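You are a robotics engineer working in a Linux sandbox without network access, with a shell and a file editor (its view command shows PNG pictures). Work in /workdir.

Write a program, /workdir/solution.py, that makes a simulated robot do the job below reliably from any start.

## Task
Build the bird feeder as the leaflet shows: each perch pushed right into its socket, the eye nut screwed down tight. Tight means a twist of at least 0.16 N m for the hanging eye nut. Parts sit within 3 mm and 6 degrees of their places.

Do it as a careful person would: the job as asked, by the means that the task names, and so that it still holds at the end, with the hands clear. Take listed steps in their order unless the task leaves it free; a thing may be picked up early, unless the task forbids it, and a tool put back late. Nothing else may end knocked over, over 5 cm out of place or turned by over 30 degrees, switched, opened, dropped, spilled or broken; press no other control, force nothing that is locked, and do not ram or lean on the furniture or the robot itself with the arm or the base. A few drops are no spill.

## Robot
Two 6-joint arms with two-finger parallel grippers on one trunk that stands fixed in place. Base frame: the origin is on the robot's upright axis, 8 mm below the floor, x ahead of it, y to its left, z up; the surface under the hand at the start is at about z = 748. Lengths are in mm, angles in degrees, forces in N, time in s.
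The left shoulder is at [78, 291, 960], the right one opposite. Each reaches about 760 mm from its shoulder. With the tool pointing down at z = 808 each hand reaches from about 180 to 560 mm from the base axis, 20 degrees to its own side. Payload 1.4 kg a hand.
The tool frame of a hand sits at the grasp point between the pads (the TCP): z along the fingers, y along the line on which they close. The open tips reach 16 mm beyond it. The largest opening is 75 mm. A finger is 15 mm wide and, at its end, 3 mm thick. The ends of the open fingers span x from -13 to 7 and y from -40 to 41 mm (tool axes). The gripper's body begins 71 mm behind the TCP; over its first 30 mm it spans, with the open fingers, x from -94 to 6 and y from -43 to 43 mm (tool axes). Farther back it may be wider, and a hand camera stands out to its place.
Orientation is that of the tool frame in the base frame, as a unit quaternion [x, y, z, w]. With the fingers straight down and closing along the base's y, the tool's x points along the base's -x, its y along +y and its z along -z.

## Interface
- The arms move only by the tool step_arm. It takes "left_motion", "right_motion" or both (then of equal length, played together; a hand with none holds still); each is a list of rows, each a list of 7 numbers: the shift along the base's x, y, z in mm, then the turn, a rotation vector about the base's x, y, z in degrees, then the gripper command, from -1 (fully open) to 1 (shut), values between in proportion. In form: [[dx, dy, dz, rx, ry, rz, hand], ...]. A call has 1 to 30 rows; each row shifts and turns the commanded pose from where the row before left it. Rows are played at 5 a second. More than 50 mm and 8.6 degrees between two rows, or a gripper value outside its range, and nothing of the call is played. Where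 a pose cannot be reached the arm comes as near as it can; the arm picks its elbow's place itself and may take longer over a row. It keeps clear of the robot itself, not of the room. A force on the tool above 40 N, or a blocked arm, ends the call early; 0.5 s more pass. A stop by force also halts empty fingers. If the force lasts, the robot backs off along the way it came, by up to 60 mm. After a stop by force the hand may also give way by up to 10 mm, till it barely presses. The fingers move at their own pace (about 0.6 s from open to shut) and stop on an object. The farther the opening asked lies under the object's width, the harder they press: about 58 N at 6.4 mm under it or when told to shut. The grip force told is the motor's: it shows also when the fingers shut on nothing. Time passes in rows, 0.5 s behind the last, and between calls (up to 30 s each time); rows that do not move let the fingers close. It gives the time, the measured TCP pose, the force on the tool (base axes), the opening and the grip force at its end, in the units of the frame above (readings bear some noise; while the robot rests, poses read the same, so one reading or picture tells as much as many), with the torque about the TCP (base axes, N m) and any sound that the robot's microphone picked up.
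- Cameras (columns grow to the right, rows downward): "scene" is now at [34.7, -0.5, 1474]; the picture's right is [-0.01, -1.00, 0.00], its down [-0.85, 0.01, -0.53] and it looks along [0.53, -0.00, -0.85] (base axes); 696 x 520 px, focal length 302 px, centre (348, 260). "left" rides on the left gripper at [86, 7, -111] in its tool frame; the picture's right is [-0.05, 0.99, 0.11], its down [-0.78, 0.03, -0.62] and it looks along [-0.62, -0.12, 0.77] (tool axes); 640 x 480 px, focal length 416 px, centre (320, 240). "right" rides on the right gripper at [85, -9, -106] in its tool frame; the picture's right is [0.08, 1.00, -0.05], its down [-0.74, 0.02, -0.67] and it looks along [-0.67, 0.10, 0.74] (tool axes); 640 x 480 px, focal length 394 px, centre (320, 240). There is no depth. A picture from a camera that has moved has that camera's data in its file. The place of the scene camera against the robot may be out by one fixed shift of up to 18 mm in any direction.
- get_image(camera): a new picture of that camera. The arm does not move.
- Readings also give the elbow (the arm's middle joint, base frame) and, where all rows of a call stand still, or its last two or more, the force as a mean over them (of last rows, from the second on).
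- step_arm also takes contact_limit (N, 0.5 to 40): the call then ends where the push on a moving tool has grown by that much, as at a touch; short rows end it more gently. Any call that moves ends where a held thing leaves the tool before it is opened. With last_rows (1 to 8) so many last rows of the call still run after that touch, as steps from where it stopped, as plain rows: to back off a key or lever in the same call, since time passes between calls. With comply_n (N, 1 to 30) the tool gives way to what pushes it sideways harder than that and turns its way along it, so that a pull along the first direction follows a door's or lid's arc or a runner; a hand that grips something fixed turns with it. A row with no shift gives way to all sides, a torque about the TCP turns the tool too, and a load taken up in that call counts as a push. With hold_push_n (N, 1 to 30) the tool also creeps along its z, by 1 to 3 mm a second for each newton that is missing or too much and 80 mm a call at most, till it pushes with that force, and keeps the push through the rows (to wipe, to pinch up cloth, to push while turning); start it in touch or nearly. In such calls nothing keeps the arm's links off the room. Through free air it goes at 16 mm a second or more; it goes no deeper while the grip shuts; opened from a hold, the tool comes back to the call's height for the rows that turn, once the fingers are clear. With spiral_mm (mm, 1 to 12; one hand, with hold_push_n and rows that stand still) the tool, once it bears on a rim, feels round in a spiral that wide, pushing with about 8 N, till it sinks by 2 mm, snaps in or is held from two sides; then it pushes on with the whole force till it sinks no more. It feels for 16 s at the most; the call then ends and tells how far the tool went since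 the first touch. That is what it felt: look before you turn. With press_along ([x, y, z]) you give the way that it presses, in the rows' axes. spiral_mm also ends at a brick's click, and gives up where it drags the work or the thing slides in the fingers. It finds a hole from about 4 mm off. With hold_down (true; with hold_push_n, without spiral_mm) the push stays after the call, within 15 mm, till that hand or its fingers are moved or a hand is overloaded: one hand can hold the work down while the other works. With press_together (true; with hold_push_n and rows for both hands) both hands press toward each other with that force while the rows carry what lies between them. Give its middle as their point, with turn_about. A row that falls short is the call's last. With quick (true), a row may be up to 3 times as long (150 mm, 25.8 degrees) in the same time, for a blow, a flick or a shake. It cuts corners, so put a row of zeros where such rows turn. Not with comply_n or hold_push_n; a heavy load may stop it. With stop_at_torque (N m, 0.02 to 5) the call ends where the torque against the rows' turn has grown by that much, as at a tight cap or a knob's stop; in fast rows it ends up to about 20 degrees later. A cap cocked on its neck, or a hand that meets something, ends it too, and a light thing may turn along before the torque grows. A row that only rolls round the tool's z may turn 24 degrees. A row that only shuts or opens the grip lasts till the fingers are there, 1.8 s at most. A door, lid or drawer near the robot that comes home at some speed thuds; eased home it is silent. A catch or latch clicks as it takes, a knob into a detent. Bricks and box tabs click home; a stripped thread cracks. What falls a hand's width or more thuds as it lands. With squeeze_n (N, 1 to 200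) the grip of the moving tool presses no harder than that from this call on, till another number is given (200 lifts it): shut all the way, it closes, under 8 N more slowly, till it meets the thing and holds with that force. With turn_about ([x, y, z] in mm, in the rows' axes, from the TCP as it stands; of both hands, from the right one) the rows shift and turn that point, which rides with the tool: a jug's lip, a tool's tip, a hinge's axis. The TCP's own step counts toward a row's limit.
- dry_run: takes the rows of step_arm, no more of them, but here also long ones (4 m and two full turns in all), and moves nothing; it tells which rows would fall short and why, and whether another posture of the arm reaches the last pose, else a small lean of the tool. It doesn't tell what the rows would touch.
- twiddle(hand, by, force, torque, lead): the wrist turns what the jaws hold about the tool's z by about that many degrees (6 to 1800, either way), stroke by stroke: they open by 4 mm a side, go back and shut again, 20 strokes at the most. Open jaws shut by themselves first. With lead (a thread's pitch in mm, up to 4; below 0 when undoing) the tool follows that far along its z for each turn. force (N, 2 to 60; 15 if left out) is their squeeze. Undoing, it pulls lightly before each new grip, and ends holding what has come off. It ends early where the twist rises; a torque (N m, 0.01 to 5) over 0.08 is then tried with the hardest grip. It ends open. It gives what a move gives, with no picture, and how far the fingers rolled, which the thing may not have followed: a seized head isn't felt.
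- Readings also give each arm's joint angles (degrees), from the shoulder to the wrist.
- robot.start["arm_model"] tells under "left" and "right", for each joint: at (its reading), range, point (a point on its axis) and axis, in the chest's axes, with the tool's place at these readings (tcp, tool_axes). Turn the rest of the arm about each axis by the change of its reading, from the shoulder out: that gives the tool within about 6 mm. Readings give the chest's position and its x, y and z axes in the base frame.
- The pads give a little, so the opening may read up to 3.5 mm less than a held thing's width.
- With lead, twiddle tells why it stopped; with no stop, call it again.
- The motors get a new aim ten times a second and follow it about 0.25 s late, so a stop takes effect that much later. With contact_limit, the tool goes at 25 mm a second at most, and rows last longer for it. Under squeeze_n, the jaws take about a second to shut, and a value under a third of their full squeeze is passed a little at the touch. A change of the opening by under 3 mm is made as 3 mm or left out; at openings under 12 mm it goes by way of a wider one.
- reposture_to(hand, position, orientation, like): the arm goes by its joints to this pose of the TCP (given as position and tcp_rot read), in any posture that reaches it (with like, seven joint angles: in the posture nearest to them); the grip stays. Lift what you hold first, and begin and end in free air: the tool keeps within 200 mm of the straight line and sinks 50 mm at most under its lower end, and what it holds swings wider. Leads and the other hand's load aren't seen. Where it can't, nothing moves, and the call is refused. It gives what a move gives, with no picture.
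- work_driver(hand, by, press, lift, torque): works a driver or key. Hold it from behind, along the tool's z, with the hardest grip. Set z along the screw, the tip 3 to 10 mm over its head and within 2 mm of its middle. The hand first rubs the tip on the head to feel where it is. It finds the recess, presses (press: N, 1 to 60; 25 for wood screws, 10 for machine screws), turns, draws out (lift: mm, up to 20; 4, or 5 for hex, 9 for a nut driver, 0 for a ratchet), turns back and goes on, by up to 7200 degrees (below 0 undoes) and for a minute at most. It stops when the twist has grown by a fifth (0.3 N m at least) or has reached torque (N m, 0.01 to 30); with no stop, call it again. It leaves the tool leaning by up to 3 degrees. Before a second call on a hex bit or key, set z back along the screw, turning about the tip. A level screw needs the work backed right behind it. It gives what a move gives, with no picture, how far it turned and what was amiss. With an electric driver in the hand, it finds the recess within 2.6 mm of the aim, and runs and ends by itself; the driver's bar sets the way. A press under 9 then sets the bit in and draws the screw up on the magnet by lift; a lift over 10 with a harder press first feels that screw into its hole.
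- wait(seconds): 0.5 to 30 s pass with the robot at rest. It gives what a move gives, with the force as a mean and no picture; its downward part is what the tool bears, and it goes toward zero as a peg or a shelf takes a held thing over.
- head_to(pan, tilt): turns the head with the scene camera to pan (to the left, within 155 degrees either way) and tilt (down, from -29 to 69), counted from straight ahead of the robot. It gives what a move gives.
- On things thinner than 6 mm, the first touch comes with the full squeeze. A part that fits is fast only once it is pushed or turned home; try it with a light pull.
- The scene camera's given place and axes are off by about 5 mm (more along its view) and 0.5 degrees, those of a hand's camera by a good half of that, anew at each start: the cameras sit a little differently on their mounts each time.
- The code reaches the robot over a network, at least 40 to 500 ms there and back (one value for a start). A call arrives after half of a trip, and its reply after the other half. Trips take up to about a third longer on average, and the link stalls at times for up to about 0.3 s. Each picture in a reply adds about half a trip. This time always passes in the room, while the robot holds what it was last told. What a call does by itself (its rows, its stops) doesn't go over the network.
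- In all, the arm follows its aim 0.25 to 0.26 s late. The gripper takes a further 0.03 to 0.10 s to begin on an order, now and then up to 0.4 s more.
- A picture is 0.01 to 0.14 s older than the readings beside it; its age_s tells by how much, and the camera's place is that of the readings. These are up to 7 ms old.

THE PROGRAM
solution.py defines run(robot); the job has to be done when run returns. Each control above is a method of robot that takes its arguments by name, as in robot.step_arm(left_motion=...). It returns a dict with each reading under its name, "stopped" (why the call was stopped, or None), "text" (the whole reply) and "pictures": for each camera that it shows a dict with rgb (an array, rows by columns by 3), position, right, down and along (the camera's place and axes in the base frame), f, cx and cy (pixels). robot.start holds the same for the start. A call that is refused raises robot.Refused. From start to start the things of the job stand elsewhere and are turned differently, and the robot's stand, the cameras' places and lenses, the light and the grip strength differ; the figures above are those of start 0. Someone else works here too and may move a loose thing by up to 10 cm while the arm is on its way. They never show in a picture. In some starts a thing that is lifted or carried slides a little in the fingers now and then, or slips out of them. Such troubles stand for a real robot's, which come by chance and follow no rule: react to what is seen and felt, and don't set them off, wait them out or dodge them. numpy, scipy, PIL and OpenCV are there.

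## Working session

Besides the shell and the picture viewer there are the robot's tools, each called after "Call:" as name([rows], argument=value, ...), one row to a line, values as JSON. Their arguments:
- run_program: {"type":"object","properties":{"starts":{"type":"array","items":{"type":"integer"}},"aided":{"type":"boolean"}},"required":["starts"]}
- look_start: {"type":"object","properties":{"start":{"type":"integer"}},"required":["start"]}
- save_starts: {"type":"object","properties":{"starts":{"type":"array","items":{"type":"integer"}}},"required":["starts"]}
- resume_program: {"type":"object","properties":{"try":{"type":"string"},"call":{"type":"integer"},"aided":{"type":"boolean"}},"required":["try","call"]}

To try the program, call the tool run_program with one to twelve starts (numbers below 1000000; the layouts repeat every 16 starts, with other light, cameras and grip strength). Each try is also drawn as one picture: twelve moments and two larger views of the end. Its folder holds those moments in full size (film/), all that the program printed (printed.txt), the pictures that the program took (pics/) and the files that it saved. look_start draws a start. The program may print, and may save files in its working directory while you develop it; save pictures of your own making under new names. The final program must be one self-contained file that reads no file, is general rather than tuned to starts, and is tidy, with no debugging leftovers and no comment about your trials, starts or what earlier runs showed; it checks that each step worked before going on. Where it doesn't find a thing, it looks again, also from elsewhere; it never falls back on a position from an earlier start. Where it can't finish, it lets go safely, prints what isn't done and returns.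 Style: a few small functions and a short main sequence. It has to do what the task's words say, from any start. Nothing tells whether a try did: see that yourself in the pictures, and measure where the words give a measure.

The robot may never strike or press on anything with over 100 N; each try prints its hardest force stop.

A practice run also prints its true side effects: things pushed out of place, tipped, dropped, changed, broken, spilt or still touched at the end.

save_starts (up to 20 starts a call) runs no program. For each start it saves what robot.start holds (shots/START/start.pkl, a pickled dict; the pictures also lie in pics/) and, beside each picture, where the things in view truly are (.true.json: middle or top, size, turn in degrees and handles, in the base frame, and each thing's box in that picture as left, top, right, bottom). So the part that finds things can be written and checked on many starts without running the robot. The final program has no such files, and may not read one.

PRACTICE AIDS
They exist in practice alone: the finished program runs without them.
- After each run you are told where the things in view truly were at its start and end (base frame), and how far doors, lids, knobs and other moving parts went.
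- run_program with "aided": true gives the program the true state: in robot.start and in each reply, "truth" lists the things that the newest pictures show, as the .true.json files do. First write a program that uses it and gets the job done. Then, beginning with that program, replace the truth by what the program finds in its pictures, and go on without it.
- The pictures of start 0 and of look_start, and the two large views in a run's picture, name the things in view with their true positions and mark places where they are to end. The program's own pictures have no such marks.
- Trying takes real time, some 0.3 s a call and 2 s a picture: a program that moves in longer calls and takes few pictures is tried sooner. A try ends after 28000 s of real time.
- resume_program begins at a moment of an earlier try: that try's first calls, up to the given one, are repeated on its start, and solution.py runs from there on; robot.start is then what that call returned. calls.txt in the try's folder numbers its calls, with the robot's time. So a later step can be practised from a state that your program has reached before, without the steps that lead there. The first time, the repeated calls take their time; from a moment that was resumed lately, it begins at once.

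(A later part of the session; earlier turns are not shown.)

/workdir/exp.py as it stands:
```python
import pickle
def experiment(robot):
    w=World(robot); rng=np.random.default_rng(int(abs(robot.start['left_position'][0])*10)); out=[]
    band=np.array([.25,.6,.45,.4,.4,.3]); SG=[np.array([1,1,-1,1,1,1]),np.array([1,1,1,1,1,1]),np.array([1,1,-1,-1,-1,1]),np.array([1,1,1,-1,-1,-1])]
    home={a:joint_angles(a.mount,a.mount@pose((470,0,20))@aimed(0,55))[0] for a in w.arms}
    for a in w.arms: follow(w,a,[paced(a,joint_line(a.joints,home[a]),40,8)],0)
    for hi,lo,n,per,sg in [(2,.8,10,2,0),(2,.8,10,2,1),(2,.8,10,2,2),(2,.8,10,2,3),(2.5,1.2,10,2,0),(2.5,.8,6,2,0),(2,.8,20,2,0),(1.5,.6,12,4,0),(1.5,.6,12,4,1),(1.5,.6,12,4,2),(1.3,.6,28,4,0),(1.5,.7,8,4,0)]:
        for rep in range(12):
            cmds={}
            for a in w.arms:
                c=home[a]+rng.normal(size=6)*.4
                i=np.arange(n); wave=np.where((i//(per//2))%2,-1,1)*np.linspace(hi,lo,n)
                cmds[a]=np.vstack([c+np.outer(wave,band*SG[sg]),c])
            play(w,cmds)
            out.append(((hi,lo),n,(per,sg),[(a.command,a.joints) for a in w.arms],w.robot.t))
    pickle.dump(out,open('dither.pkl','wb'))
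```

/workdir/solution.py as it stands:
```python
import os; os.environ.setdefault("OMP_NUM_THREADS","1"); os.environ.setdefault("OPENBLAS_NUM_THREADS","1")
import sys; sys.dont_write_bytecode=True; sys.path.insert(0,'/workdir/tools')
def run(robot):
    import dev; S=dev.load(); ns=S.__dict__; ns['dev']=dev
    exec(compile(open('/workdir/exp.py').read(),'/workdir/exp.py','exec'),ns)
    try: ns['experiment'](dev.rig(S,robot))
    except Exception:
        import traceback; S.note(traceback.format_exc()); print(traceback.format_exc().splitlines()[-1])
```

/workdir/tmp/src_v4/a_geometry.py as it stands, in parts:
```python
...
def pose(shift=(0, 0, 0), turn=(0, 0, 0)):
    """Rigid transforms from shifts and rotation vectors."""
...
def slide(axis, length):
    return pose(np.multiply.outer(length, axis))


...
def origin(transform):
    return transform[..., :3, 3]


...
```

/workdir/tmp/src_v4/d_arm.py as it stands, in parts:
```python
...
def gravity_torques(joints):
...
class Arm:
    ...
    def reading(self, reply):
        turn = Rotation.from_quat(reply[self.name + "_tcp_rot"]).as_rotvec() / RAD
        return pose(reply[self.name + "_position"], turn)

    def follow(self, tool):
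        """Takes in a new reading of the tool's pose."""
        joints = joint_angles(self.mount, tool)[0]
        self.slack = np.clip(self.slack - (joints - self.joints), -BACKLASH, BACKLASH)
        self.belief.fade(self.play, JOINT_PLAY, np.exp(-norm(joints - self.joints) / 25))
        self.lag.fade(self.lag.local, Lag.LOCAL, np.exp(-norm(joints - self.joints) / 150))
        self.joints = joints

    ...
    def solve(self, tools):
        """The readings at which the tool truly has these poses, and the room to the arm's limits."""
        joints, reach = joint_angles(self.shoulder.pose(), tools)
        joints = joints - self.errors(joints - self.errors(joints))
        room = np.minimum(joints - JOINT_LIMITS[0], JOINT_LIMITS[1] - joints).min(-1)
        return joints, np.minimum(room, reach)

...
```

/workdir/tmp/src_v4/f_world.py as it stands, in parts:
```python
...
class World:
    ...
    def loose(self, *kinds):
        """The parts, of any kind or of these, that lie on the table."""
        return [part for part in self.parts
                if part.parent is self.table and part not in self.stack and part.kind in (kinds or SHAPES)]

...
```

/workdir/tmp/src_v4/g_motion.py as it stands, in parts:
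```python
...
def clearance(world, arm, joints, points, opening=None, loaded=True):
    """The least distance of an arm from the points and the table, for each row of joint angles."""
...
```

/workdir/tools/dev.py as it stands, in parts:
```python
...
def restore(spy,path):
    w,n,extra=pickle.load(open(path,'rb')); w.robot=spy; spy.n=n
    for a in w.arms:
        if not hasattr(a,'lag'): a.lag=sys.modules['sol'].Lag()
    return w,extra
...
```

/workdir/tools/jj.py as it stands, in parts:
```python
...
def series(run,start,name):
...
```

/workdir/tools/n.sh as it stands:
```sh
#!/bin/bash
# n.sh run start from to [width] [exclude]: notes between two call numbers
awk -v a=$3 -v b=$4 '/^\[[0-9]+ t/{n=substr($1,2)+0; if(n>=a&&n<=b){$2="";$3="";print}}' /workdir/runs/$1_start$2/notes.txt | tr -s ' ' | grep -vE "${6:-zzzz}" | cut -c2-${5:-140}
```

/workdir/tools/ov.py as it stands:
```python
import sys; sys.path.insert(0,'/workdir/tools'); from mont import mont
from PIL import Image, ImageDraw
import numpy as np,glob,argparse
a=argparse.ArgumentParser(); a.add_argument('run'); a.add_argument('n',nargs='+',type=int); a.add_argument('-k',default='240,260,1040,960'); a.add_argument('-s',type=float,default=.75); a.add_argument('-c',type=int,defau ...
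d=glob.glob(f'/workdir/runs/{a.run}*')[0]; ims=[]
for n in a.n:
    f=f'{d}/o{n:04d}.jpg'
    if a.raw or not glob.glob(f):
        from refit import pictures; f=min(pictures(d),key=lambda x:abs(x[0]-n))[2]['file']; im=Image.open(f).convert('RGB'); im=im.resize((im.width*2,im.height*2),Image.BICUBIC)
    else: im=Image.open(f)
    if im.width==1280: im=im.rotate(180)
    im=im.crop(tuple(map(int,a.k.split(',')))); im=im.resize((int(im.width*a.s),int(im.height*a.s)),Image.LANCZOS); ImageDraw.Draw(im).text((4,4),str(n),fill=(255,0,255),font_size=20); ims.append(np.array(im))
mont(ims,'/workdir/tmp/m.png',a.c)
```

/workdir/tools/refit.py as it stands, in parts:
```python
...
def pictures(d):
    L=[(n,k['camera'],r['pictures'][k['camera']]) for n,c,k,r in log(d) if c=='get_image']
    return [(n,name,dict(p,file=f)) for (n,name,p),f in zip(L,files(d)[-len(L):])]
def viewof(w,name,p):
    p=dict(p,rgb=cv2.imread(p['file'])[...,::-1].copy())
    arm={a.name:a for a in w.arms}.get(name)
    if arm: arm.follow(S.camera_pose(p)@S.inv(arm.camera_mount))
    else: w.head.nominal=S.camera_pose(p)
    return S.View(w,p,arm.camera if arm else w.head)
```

View /workdir/tmp/m.png

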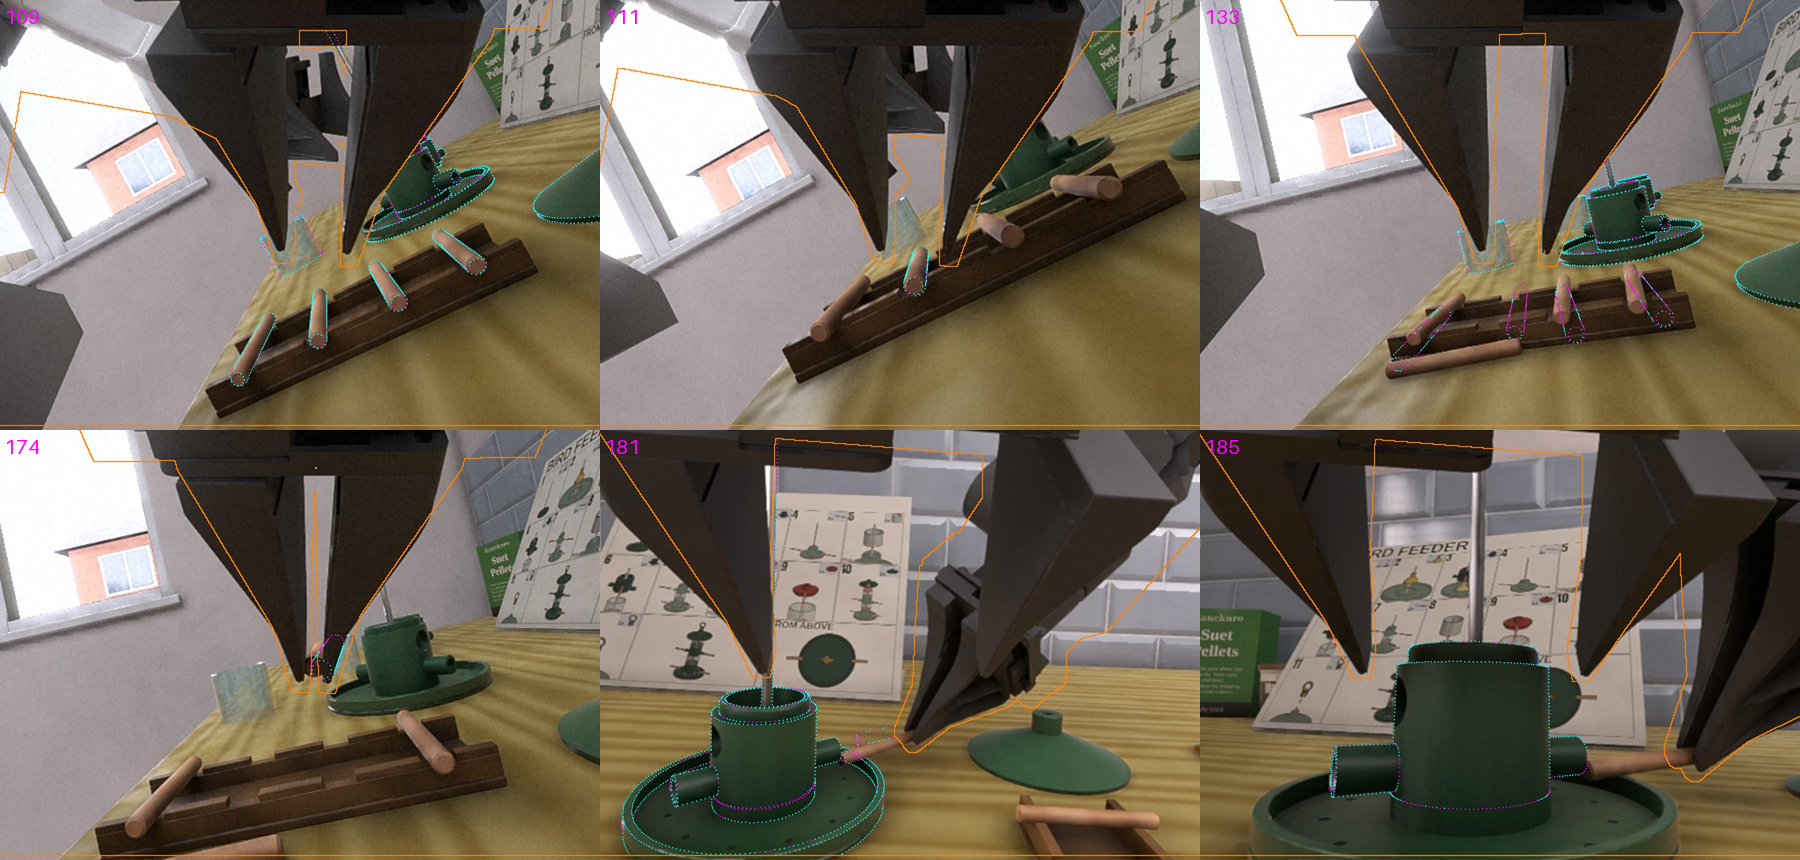

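```bash
cd /workdir; cat > tmp/q.py <<'E'
import sys; sys.path.insert(0,'/workdir/tools'); from refit import *
d='/workdir/runs/029_start0'; prev=None
for n,c,k,r in log(d):
    th=r.get('truth'); th=th['things'] if isinstance(th,dict) else th
    for t in th or []:
        if t['name']=='perch rest' and (t['centre'],t['yaw'])!=prev: prev=t['centre'],t['yaw']; print(n,{a:t[a] for a in('centre','size','yaw','foot_top_z')})
for st,ck in((0,'lower_ring'),(3,'lower_ring'),(15,'lower_ring'),(9,'cone')):
    w,_=dev.restore(type('x',(),{})(),f'/workdir/runs/029_start{st}/ck_{ck}.pkl')
    for a in w.arms: i=a.camera.index; print(st,a.name,w.belief.mean[i],np.sqrt(w.belief.cov[i,i]))
w,_=dev.restore(type('x',(),{})(),f'{d}/ck_lower_ring.pkl'); a=w.arms[1]
for n,name,p in pictures(d):
    if n in(109,111):
        a.opening=20; v=viewof(w,name,p); [S.fit(v,q) for q in w.parts]
for n,c,k,r in log(d):
    if 110<=n<=117 and 'right_position' in r:
        a.follow(a.reading(r)); pe=min(w.loose('perch'),key=lambda p:S.norm(S.origin(p.pose())-S.origin(a.pose())))
        print(n,r['right_grip_width'],r['right_contact_force'],(S.inv(pe.pose())@a.pose()@S.slide(S.Z,16))[:3,1:].T.ravel(),S.clearance(w,a,a.joints[None],w.fixtures,r['right_grip_width']),[l for l in r['text'].splitlines() if 'sound' in l or 'heard' in l])
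E
python tmp/q.py; python tools/ov.py 029_start0 181 185 -raw -k 0,380,640,800 -s 1.2; cp tmp/m.png tmp/m1.png;  python tools/ov.py 029_start0 181 185 -raw -k 500,500,1140,920 -s 1.4
```

```text
1 {'centre': [297.0, -85.0, 756.0], 'size': [55.0, 159.0, 16.0], 'yaw': -129.0, 'foot_top_z': [748.0, 764.0]}
112 {'centre': [310.0, -65.0, 756.0], 'size': [55.0, 159.0, 16.0], 'yaw': -134.0, 'foot_top_z': [748.0, 764.0]}
113 {'centre': [310.0, -64.0, 756.0], 'size': [55.0, 159.0, 16.0], 'yaw': -134.0, 'foot_top_z': [748.0, 764.0]}
114 {'centre': [311.0, -64.0, 756.0], 'size': [55.0, 159.0, 16.0], 'yaw': -134.0, 'foot_top_z': [748.0, 764.0]}
115 {'centre': [311.0, -63.0, 756.0], 'size': [55.0, 159.0, 16.0], 'yaw': -134.0, 'foot_top_z': [748.0, 764.0]}
116 {'centre': [312.0, -63.0, 756.0], 'size': [55.0, 159.0, 16.0], 'yaw': -134.0, 'foot_top_z': [748.0, 764.0]}
170 {'centre': [317.0, -52.0, 756.0], 'size': [55.0, 159.0, 16.0], 'yaw': -127.0, 'foot_top_z': [748.0, 764.0]}
171 {'centre': [317.0, -51.0, 756.0], 'size': [55.0, 159.0, 16.0], 'yaw': -127.0, 'foot_top_z': [748.0, 764.0]}
172 {'centre': [318.0, -51.0, 756.0], 'size': [55.0, 159.0, 16.0], 'yaw': -128.0, 'foot_top_z': [748.0, 764.0]}
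0 left [ 2.51  3.9   1.44 -0.06  0.17 -0.12] [0.62 0.8  0.39 0.09 0.18 0.21]
0 right [ 2.53  1.99  2.6  -0.34 -0.14 -0.26] [1.2  1.59 0.83 0.16 0.22 0.23]
3 left [ 1.25  0.98  1.16  0.01 -0.14 -0.16] [0.61 0.71 0.34 0.08 0.16 0.23]
3 right [ 2.28  0.49 -0.51 -0.31 -0.06 -0.29] [0.91 1.56 0.78 0.15 0.21 0.23]
15 left [ 1.   -1.57  4.02 -0.38 -0.05  0.08] [0.59 0.67 0.24 0.07 0.17 0.21]
15 right [ 1.66 -3.19 -0.38 -0.04  0.15  0.03] [1.01 1.49 1.08 0.15 0.22 0.25]
9 left [ 1.93  2.96  2.49  0.16 -0.01 -0.15] [1.01 1.59 1.41 0.26 0.29 0.28]
9 right [ 0.73 -0.3   0.99 -0.21  0.05 -0.05] [0.74 1.05 0.63 0.12 0.2  0.24]
110 20.6 [-0.5, -1.9, 3.6] [  0.01   0.86   0.5    0.74   0.33  -0.58 -27.66  -6.85   9.88] [2.14] []
112 20.6 [-0.7, -2.6, 5.8] [-0.01  0.86  0.5   0.75  0.34 -0.57 -4.16 -0.77 -0.83] [2.81] []
113 20.6 [0.3, -1.6, 2.5] [-0.01  0.87  0.5   0.76  0.33 -0.56 -5.01  0.54 -2.56] [1.58] []
114 20.6 [0.0, -0.4, -1.3] [-0.01  0.87  0.5   0.75  0.33 -0.57 -6.44  1.11 -4.04] [-0.33] []
115 0.0 [-1.0, -0.2, -2.2] [ 0.01  0.87  0.5   0.74  0.33 -0.58 -8.26  1.98 -6.08] [1.2] []
116 20.1 [1.8, 0.2, -1.9] [ 0.    0.87  0.5   0.75  0.33 -0.58 -7.26  1.63 -5.67] [-1.84] []
117 20.1 [1.6, 1.5, -3.5] [  0.01   0.87   0.5    0.75   0.32  -0.58 -56.95  16.79  33.41] [9.28] []
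```

View /workdir/tmp/m.png

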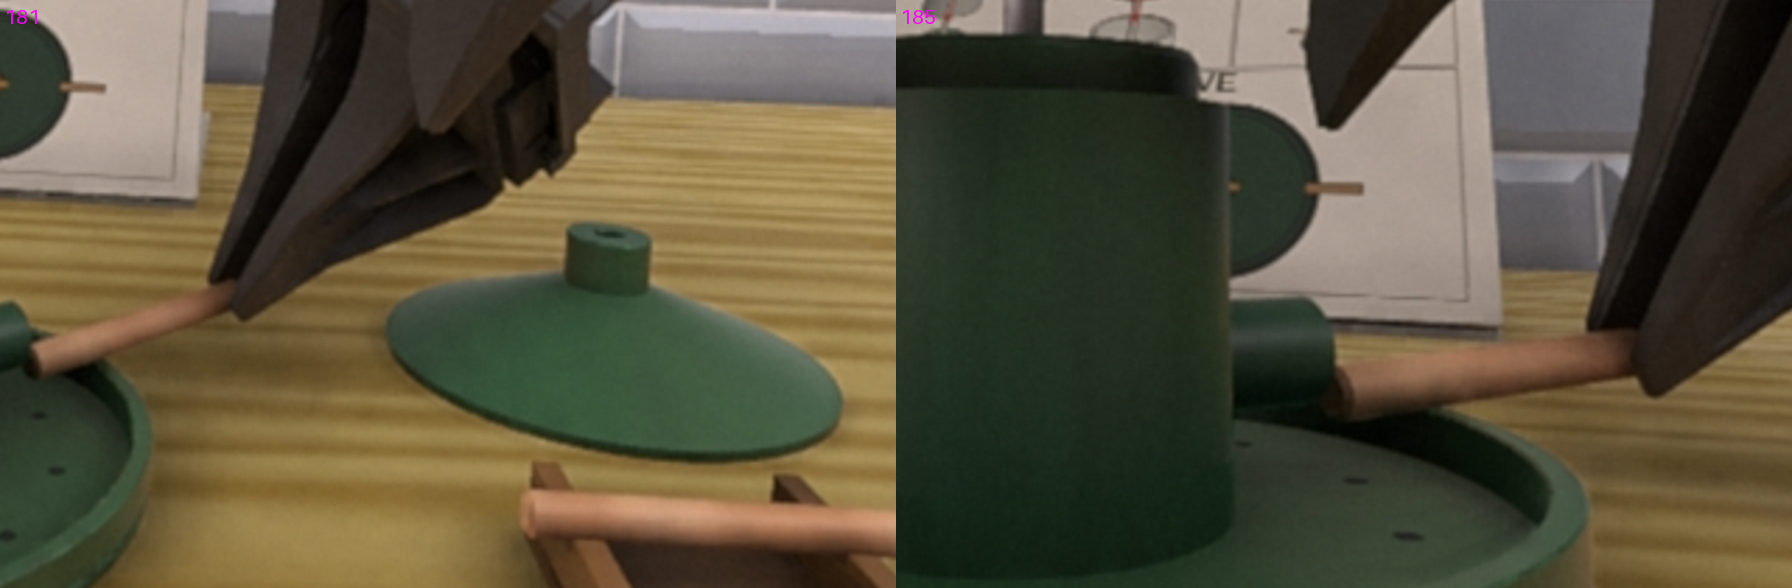

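```bash
cd /workdir; cat > tools/tr.py <<'E'
"""tr.py run_start [from to]: truth changes per call"""
import sys; sys.path.insert(0,'/workdir/tools'); from jj import *
def truth(r):
    th=r.get('truth'); return (th['things'] if isinstance(th,dict) else th) or []
if __name__=='__main__':
    lo,hi=map(int,sys.argv[2:4]); seen=set()
    for n,c,k,r in log('/workdir/runs/'+sys.argv[1]):
        now={(t['name'].split()[-1],*map(int,t['centre']),int(t['yaw']),int(t['tilt'])) for t in truth(r)}
        if lo<=n<=hi and now-seen: print(n,*sorted(now-seen))
        seen|=now
E
python tools/tr.py 029_start15 232 242 | tr -d "',"; grep -n "dry_run" -r runs/*/solution.py tmp/*.py | head -3; grep -h -A6 "dry" runs/*/printed.txt runs/*/notes.txt 2>/dev/null | head -20 | cut -c1-300; python - <<'E'
import sys; sys.path.insert(0,'/workdir/tools'); from refit import *
for n,cs,q,q1,r in series('029',3,'left'):
    if 'out of reach' in r['text']: print(n,cs[0],cs[10:12],cs[-1],q1); break
E
tools/n.sh 029 3 225 250 150 look
```

```text
233 (perch 555 79 767 -90 46)
234 (perch 554 91 769 -94 47)
235 (perch 556 99 767 -92 45) (ring 557 166 781 89 0)
236 (perch 555 99 767 -92 45)
239 (base 545 175 875 100 0) (cone 544 175 768 30 0) (perch 546 108 766 -87 44) (ring 545 175 781 91 0)
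240 (base 492 208 875 119 0) (cone 490 207 768 49 0) (perch 512 145 765 -71 45) (ring 490 207 782 110 1) (tube 393 243 771 1 0)
241 (base 481 268 875 86 0) (cone 482 268 768 2 0) (perch 495 198 765 -79 45) (ring 482 268 781 101 0) (tube 365 259 771 25 0)
260 [ 94.72 -16.14  98.31  77.9   -0.37  -0.3 ] [[-107.21  -10.3    75.   -169.12  -18.38 -168.45]
 [-108.37   -7.33   74.33 -168.57  -19.3  -167.86]] [-21.96  29.91  60.85  64.3   25.5   53.66] [-106.68   -9.92   74.88 -168.5   -20.5  -166.03]
225 line up 0 gap 9.46 [ 1.76 0.63 -0.01] 1.06 False
226 line up 0 gap 7.87 [-2.32 -0.82 -1.92] 0.92 False
227 line up 0 gap 11.08 [ 0.98 0.35 -1.23] 1.3 False
228 line up 0 gap 7.52 [-2.28 -0.81 -1.46] 0.61 False
229 line up 0 gap 11.61 [2.2 0.78 0.43] 1.3 False
230 line up 0 gap 8.42 [0.77 0.27 0.23] 0.39 False
231 line up 0 gap 8.08 [1.31 0.47 0.21] 0.91 True
232 line up 0 gap 7.35 [-0.54 -0.19 -0.98] 1.04 False
233 line up 0 gap 7.79 [-0.81 -0.29 -0.74] 0.47 True
234 thrust [-21.19 3.92 3.14]
236 slid [-17.64 1.07 3.89]
237 pushed 11.0 [-16.06 0.53 4.26]
238 pushed 22 [-12.22 -0.68 4.43]
239 pushed 0 [-18.34 -0.35 -0.01]
244 stand by 10 300 20 0.67
246 PERCHED False -0.0 -70.68
246 TROUBLE a perch is not home
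```

```bash
cd /workdir; cat > tmp/q.py <<'E'
import sys; sys.path.insert(0,'/workdir/tools'); from refit import *
for j in range(6):
  for st,hi in((0,185),(3,175),(9,190),(15,215)):
    out=[]
    for name in('left','right'):
        X=[];Y=[]
        for n,cs,q,q1,r in series('029',st,name):
            if n>hi: break
            k=min(len(cs)-1,3); last=cs[-1,j]-cs[-1-k,j]; lag=cs[-1]-q1
            if abs(q1[j]-q[j])>.3 and abs(last)>.3 and abs(lag).max()<1.5 and np.sign(last)==np.sign(cs[-1,j]-cs[-2,j]):
                t=S.gravity_torques(q1)[j]; s=np.sign(last); X.append([1,t,s,s*abs(t)]); Y.append(lag[j])
        X,Y=np.array(X),np.array(Y); reg=np.diag([1,.3,.01,10 if j!=1 and j!=2 else .3]); b=np.linalg.solve(X.T@X+reg,X.T@Y); out.append(f'{len(Y):3} {b} {np.median(abs(Y-X@b))*1.48:.2f}')
    print('J',j+1,st,*out)
E
python tmp/q.py
```

```text
J 1 0  21 [0.   0.   0.18 0.  ] 0.12  27 [0.04 0.   0.22 0.  ] 0.19
J 1 3  24 [-0.02  0.    0.19  0.  ] 0.15  13 [-0.14  0.    0.17  0.  ] 0.17
J 1 9  10 [0.   0.   0.12 0.  ] 0.11  38 [-0.04  0.    0.2   0.  ] 0.08
J 1 15  28 [-0.03  0.    0.2   0.  ] 0.24  12 [0.04 0.   0.26 0.  ] 0.13
J 2 0  26 [ 0.04 -0.03  0.45  0.04] 0.24  22 [ 0.19 -0.04  0.06  0.09] 0.19
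J 2 3  39 [-0.16  0.02  0.4   0.03] 0.18  11 [-0.05  0.01  0.16  0.06] 0.23
J 2 9   5 [-0.02 -0.03 -0.04  0.1 ] 0.04  39 [ 0.02 -0.01  0.14  0.06] 0.11
J 2 15  38 [ 0.05 -0.03  0.18  0.07] 0.17   9 [-0.07  0.01  0.11  0.07] 0.16
J 3 0  24 [ 0.03 -0.01  0.17  0.04] 0.50  23 [ 0.2  -0.04  0.17  0.04] 0.29
J 3 3  34 [-0.2   0.01  0.1   0.07] 0.37  10 [ 0.01 -0.05  0.9  -0.09] 0.23
J 3 9   5 [-0.01 -0.02  0.47  0.  ] 0.05  37 [ 0.39 -0.11 -0.58  0.21] 0.32
J 3 15  37 [-0.26  0.06  0.36  0.02] 0.24  10 [-0.03 -0.05  2.89 -0.52] 0.36
J 4 0  27 [-0.36  0.02  0.54 -0.01] 0.47  23 [-0.39  0.21  0.54  0.02] 0.40
J 4 3  37 [ 0.32 -0.63  0.25  0.04] 0.49  12 [-0.01  0.12  0.31  0.07] 0.33
J 4 9   6 [ 0.08 -0.1   0.06  0.01] 0.15  44 [ 0.12 -0.09  0.38 -0.03] 0.36
J 4 15  40 [-0.32  0.13  0.26  0.06] 0.47  10 [ 0.02 -0.18  0.47  0.03] 0.57
J 5 0  18 [ 0.02 -0.34  0.24  0.01] 0.16  19 [ 0.12 -0.17  0.27  0.04] 0.25
J 5 3  22 [ 0.07 -0.05  0.38 -0.  ] 0.11   8 [ 0.02 -0.63  0.13  0.02] 0.22
J 5 9   4 [ 0.01  0.02  0.21 -0.  ] 0.11  23 [0.01 0.11 0.2  0.01] 0.26
J 5 15  29 [-0.01 -0.35  0.39  0.04] 0.28   6 [ 0.05 -0.16  0.39 -0.01] 0.10
J 6 0  16 [0.09 0.   0.32 0.  ] 0.20  21 [0.07 0.   0.32 0.  ] 0.25
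J 6 3  19 [0.11 0.   0.18 0.  ] 0.28   5 [-0.07  0.    0.34  0.  ] 0.26
J 6 9   4 [-0.    0.    0.29  0.  ] 0.22  26 [-0.03  0.    0.17  0.  ] 0.18
J 6 15  20 [0.01 0.   0.3  0.  ] 0.22   7 [0.09 0.   0.23 0.  ] 0.28
```

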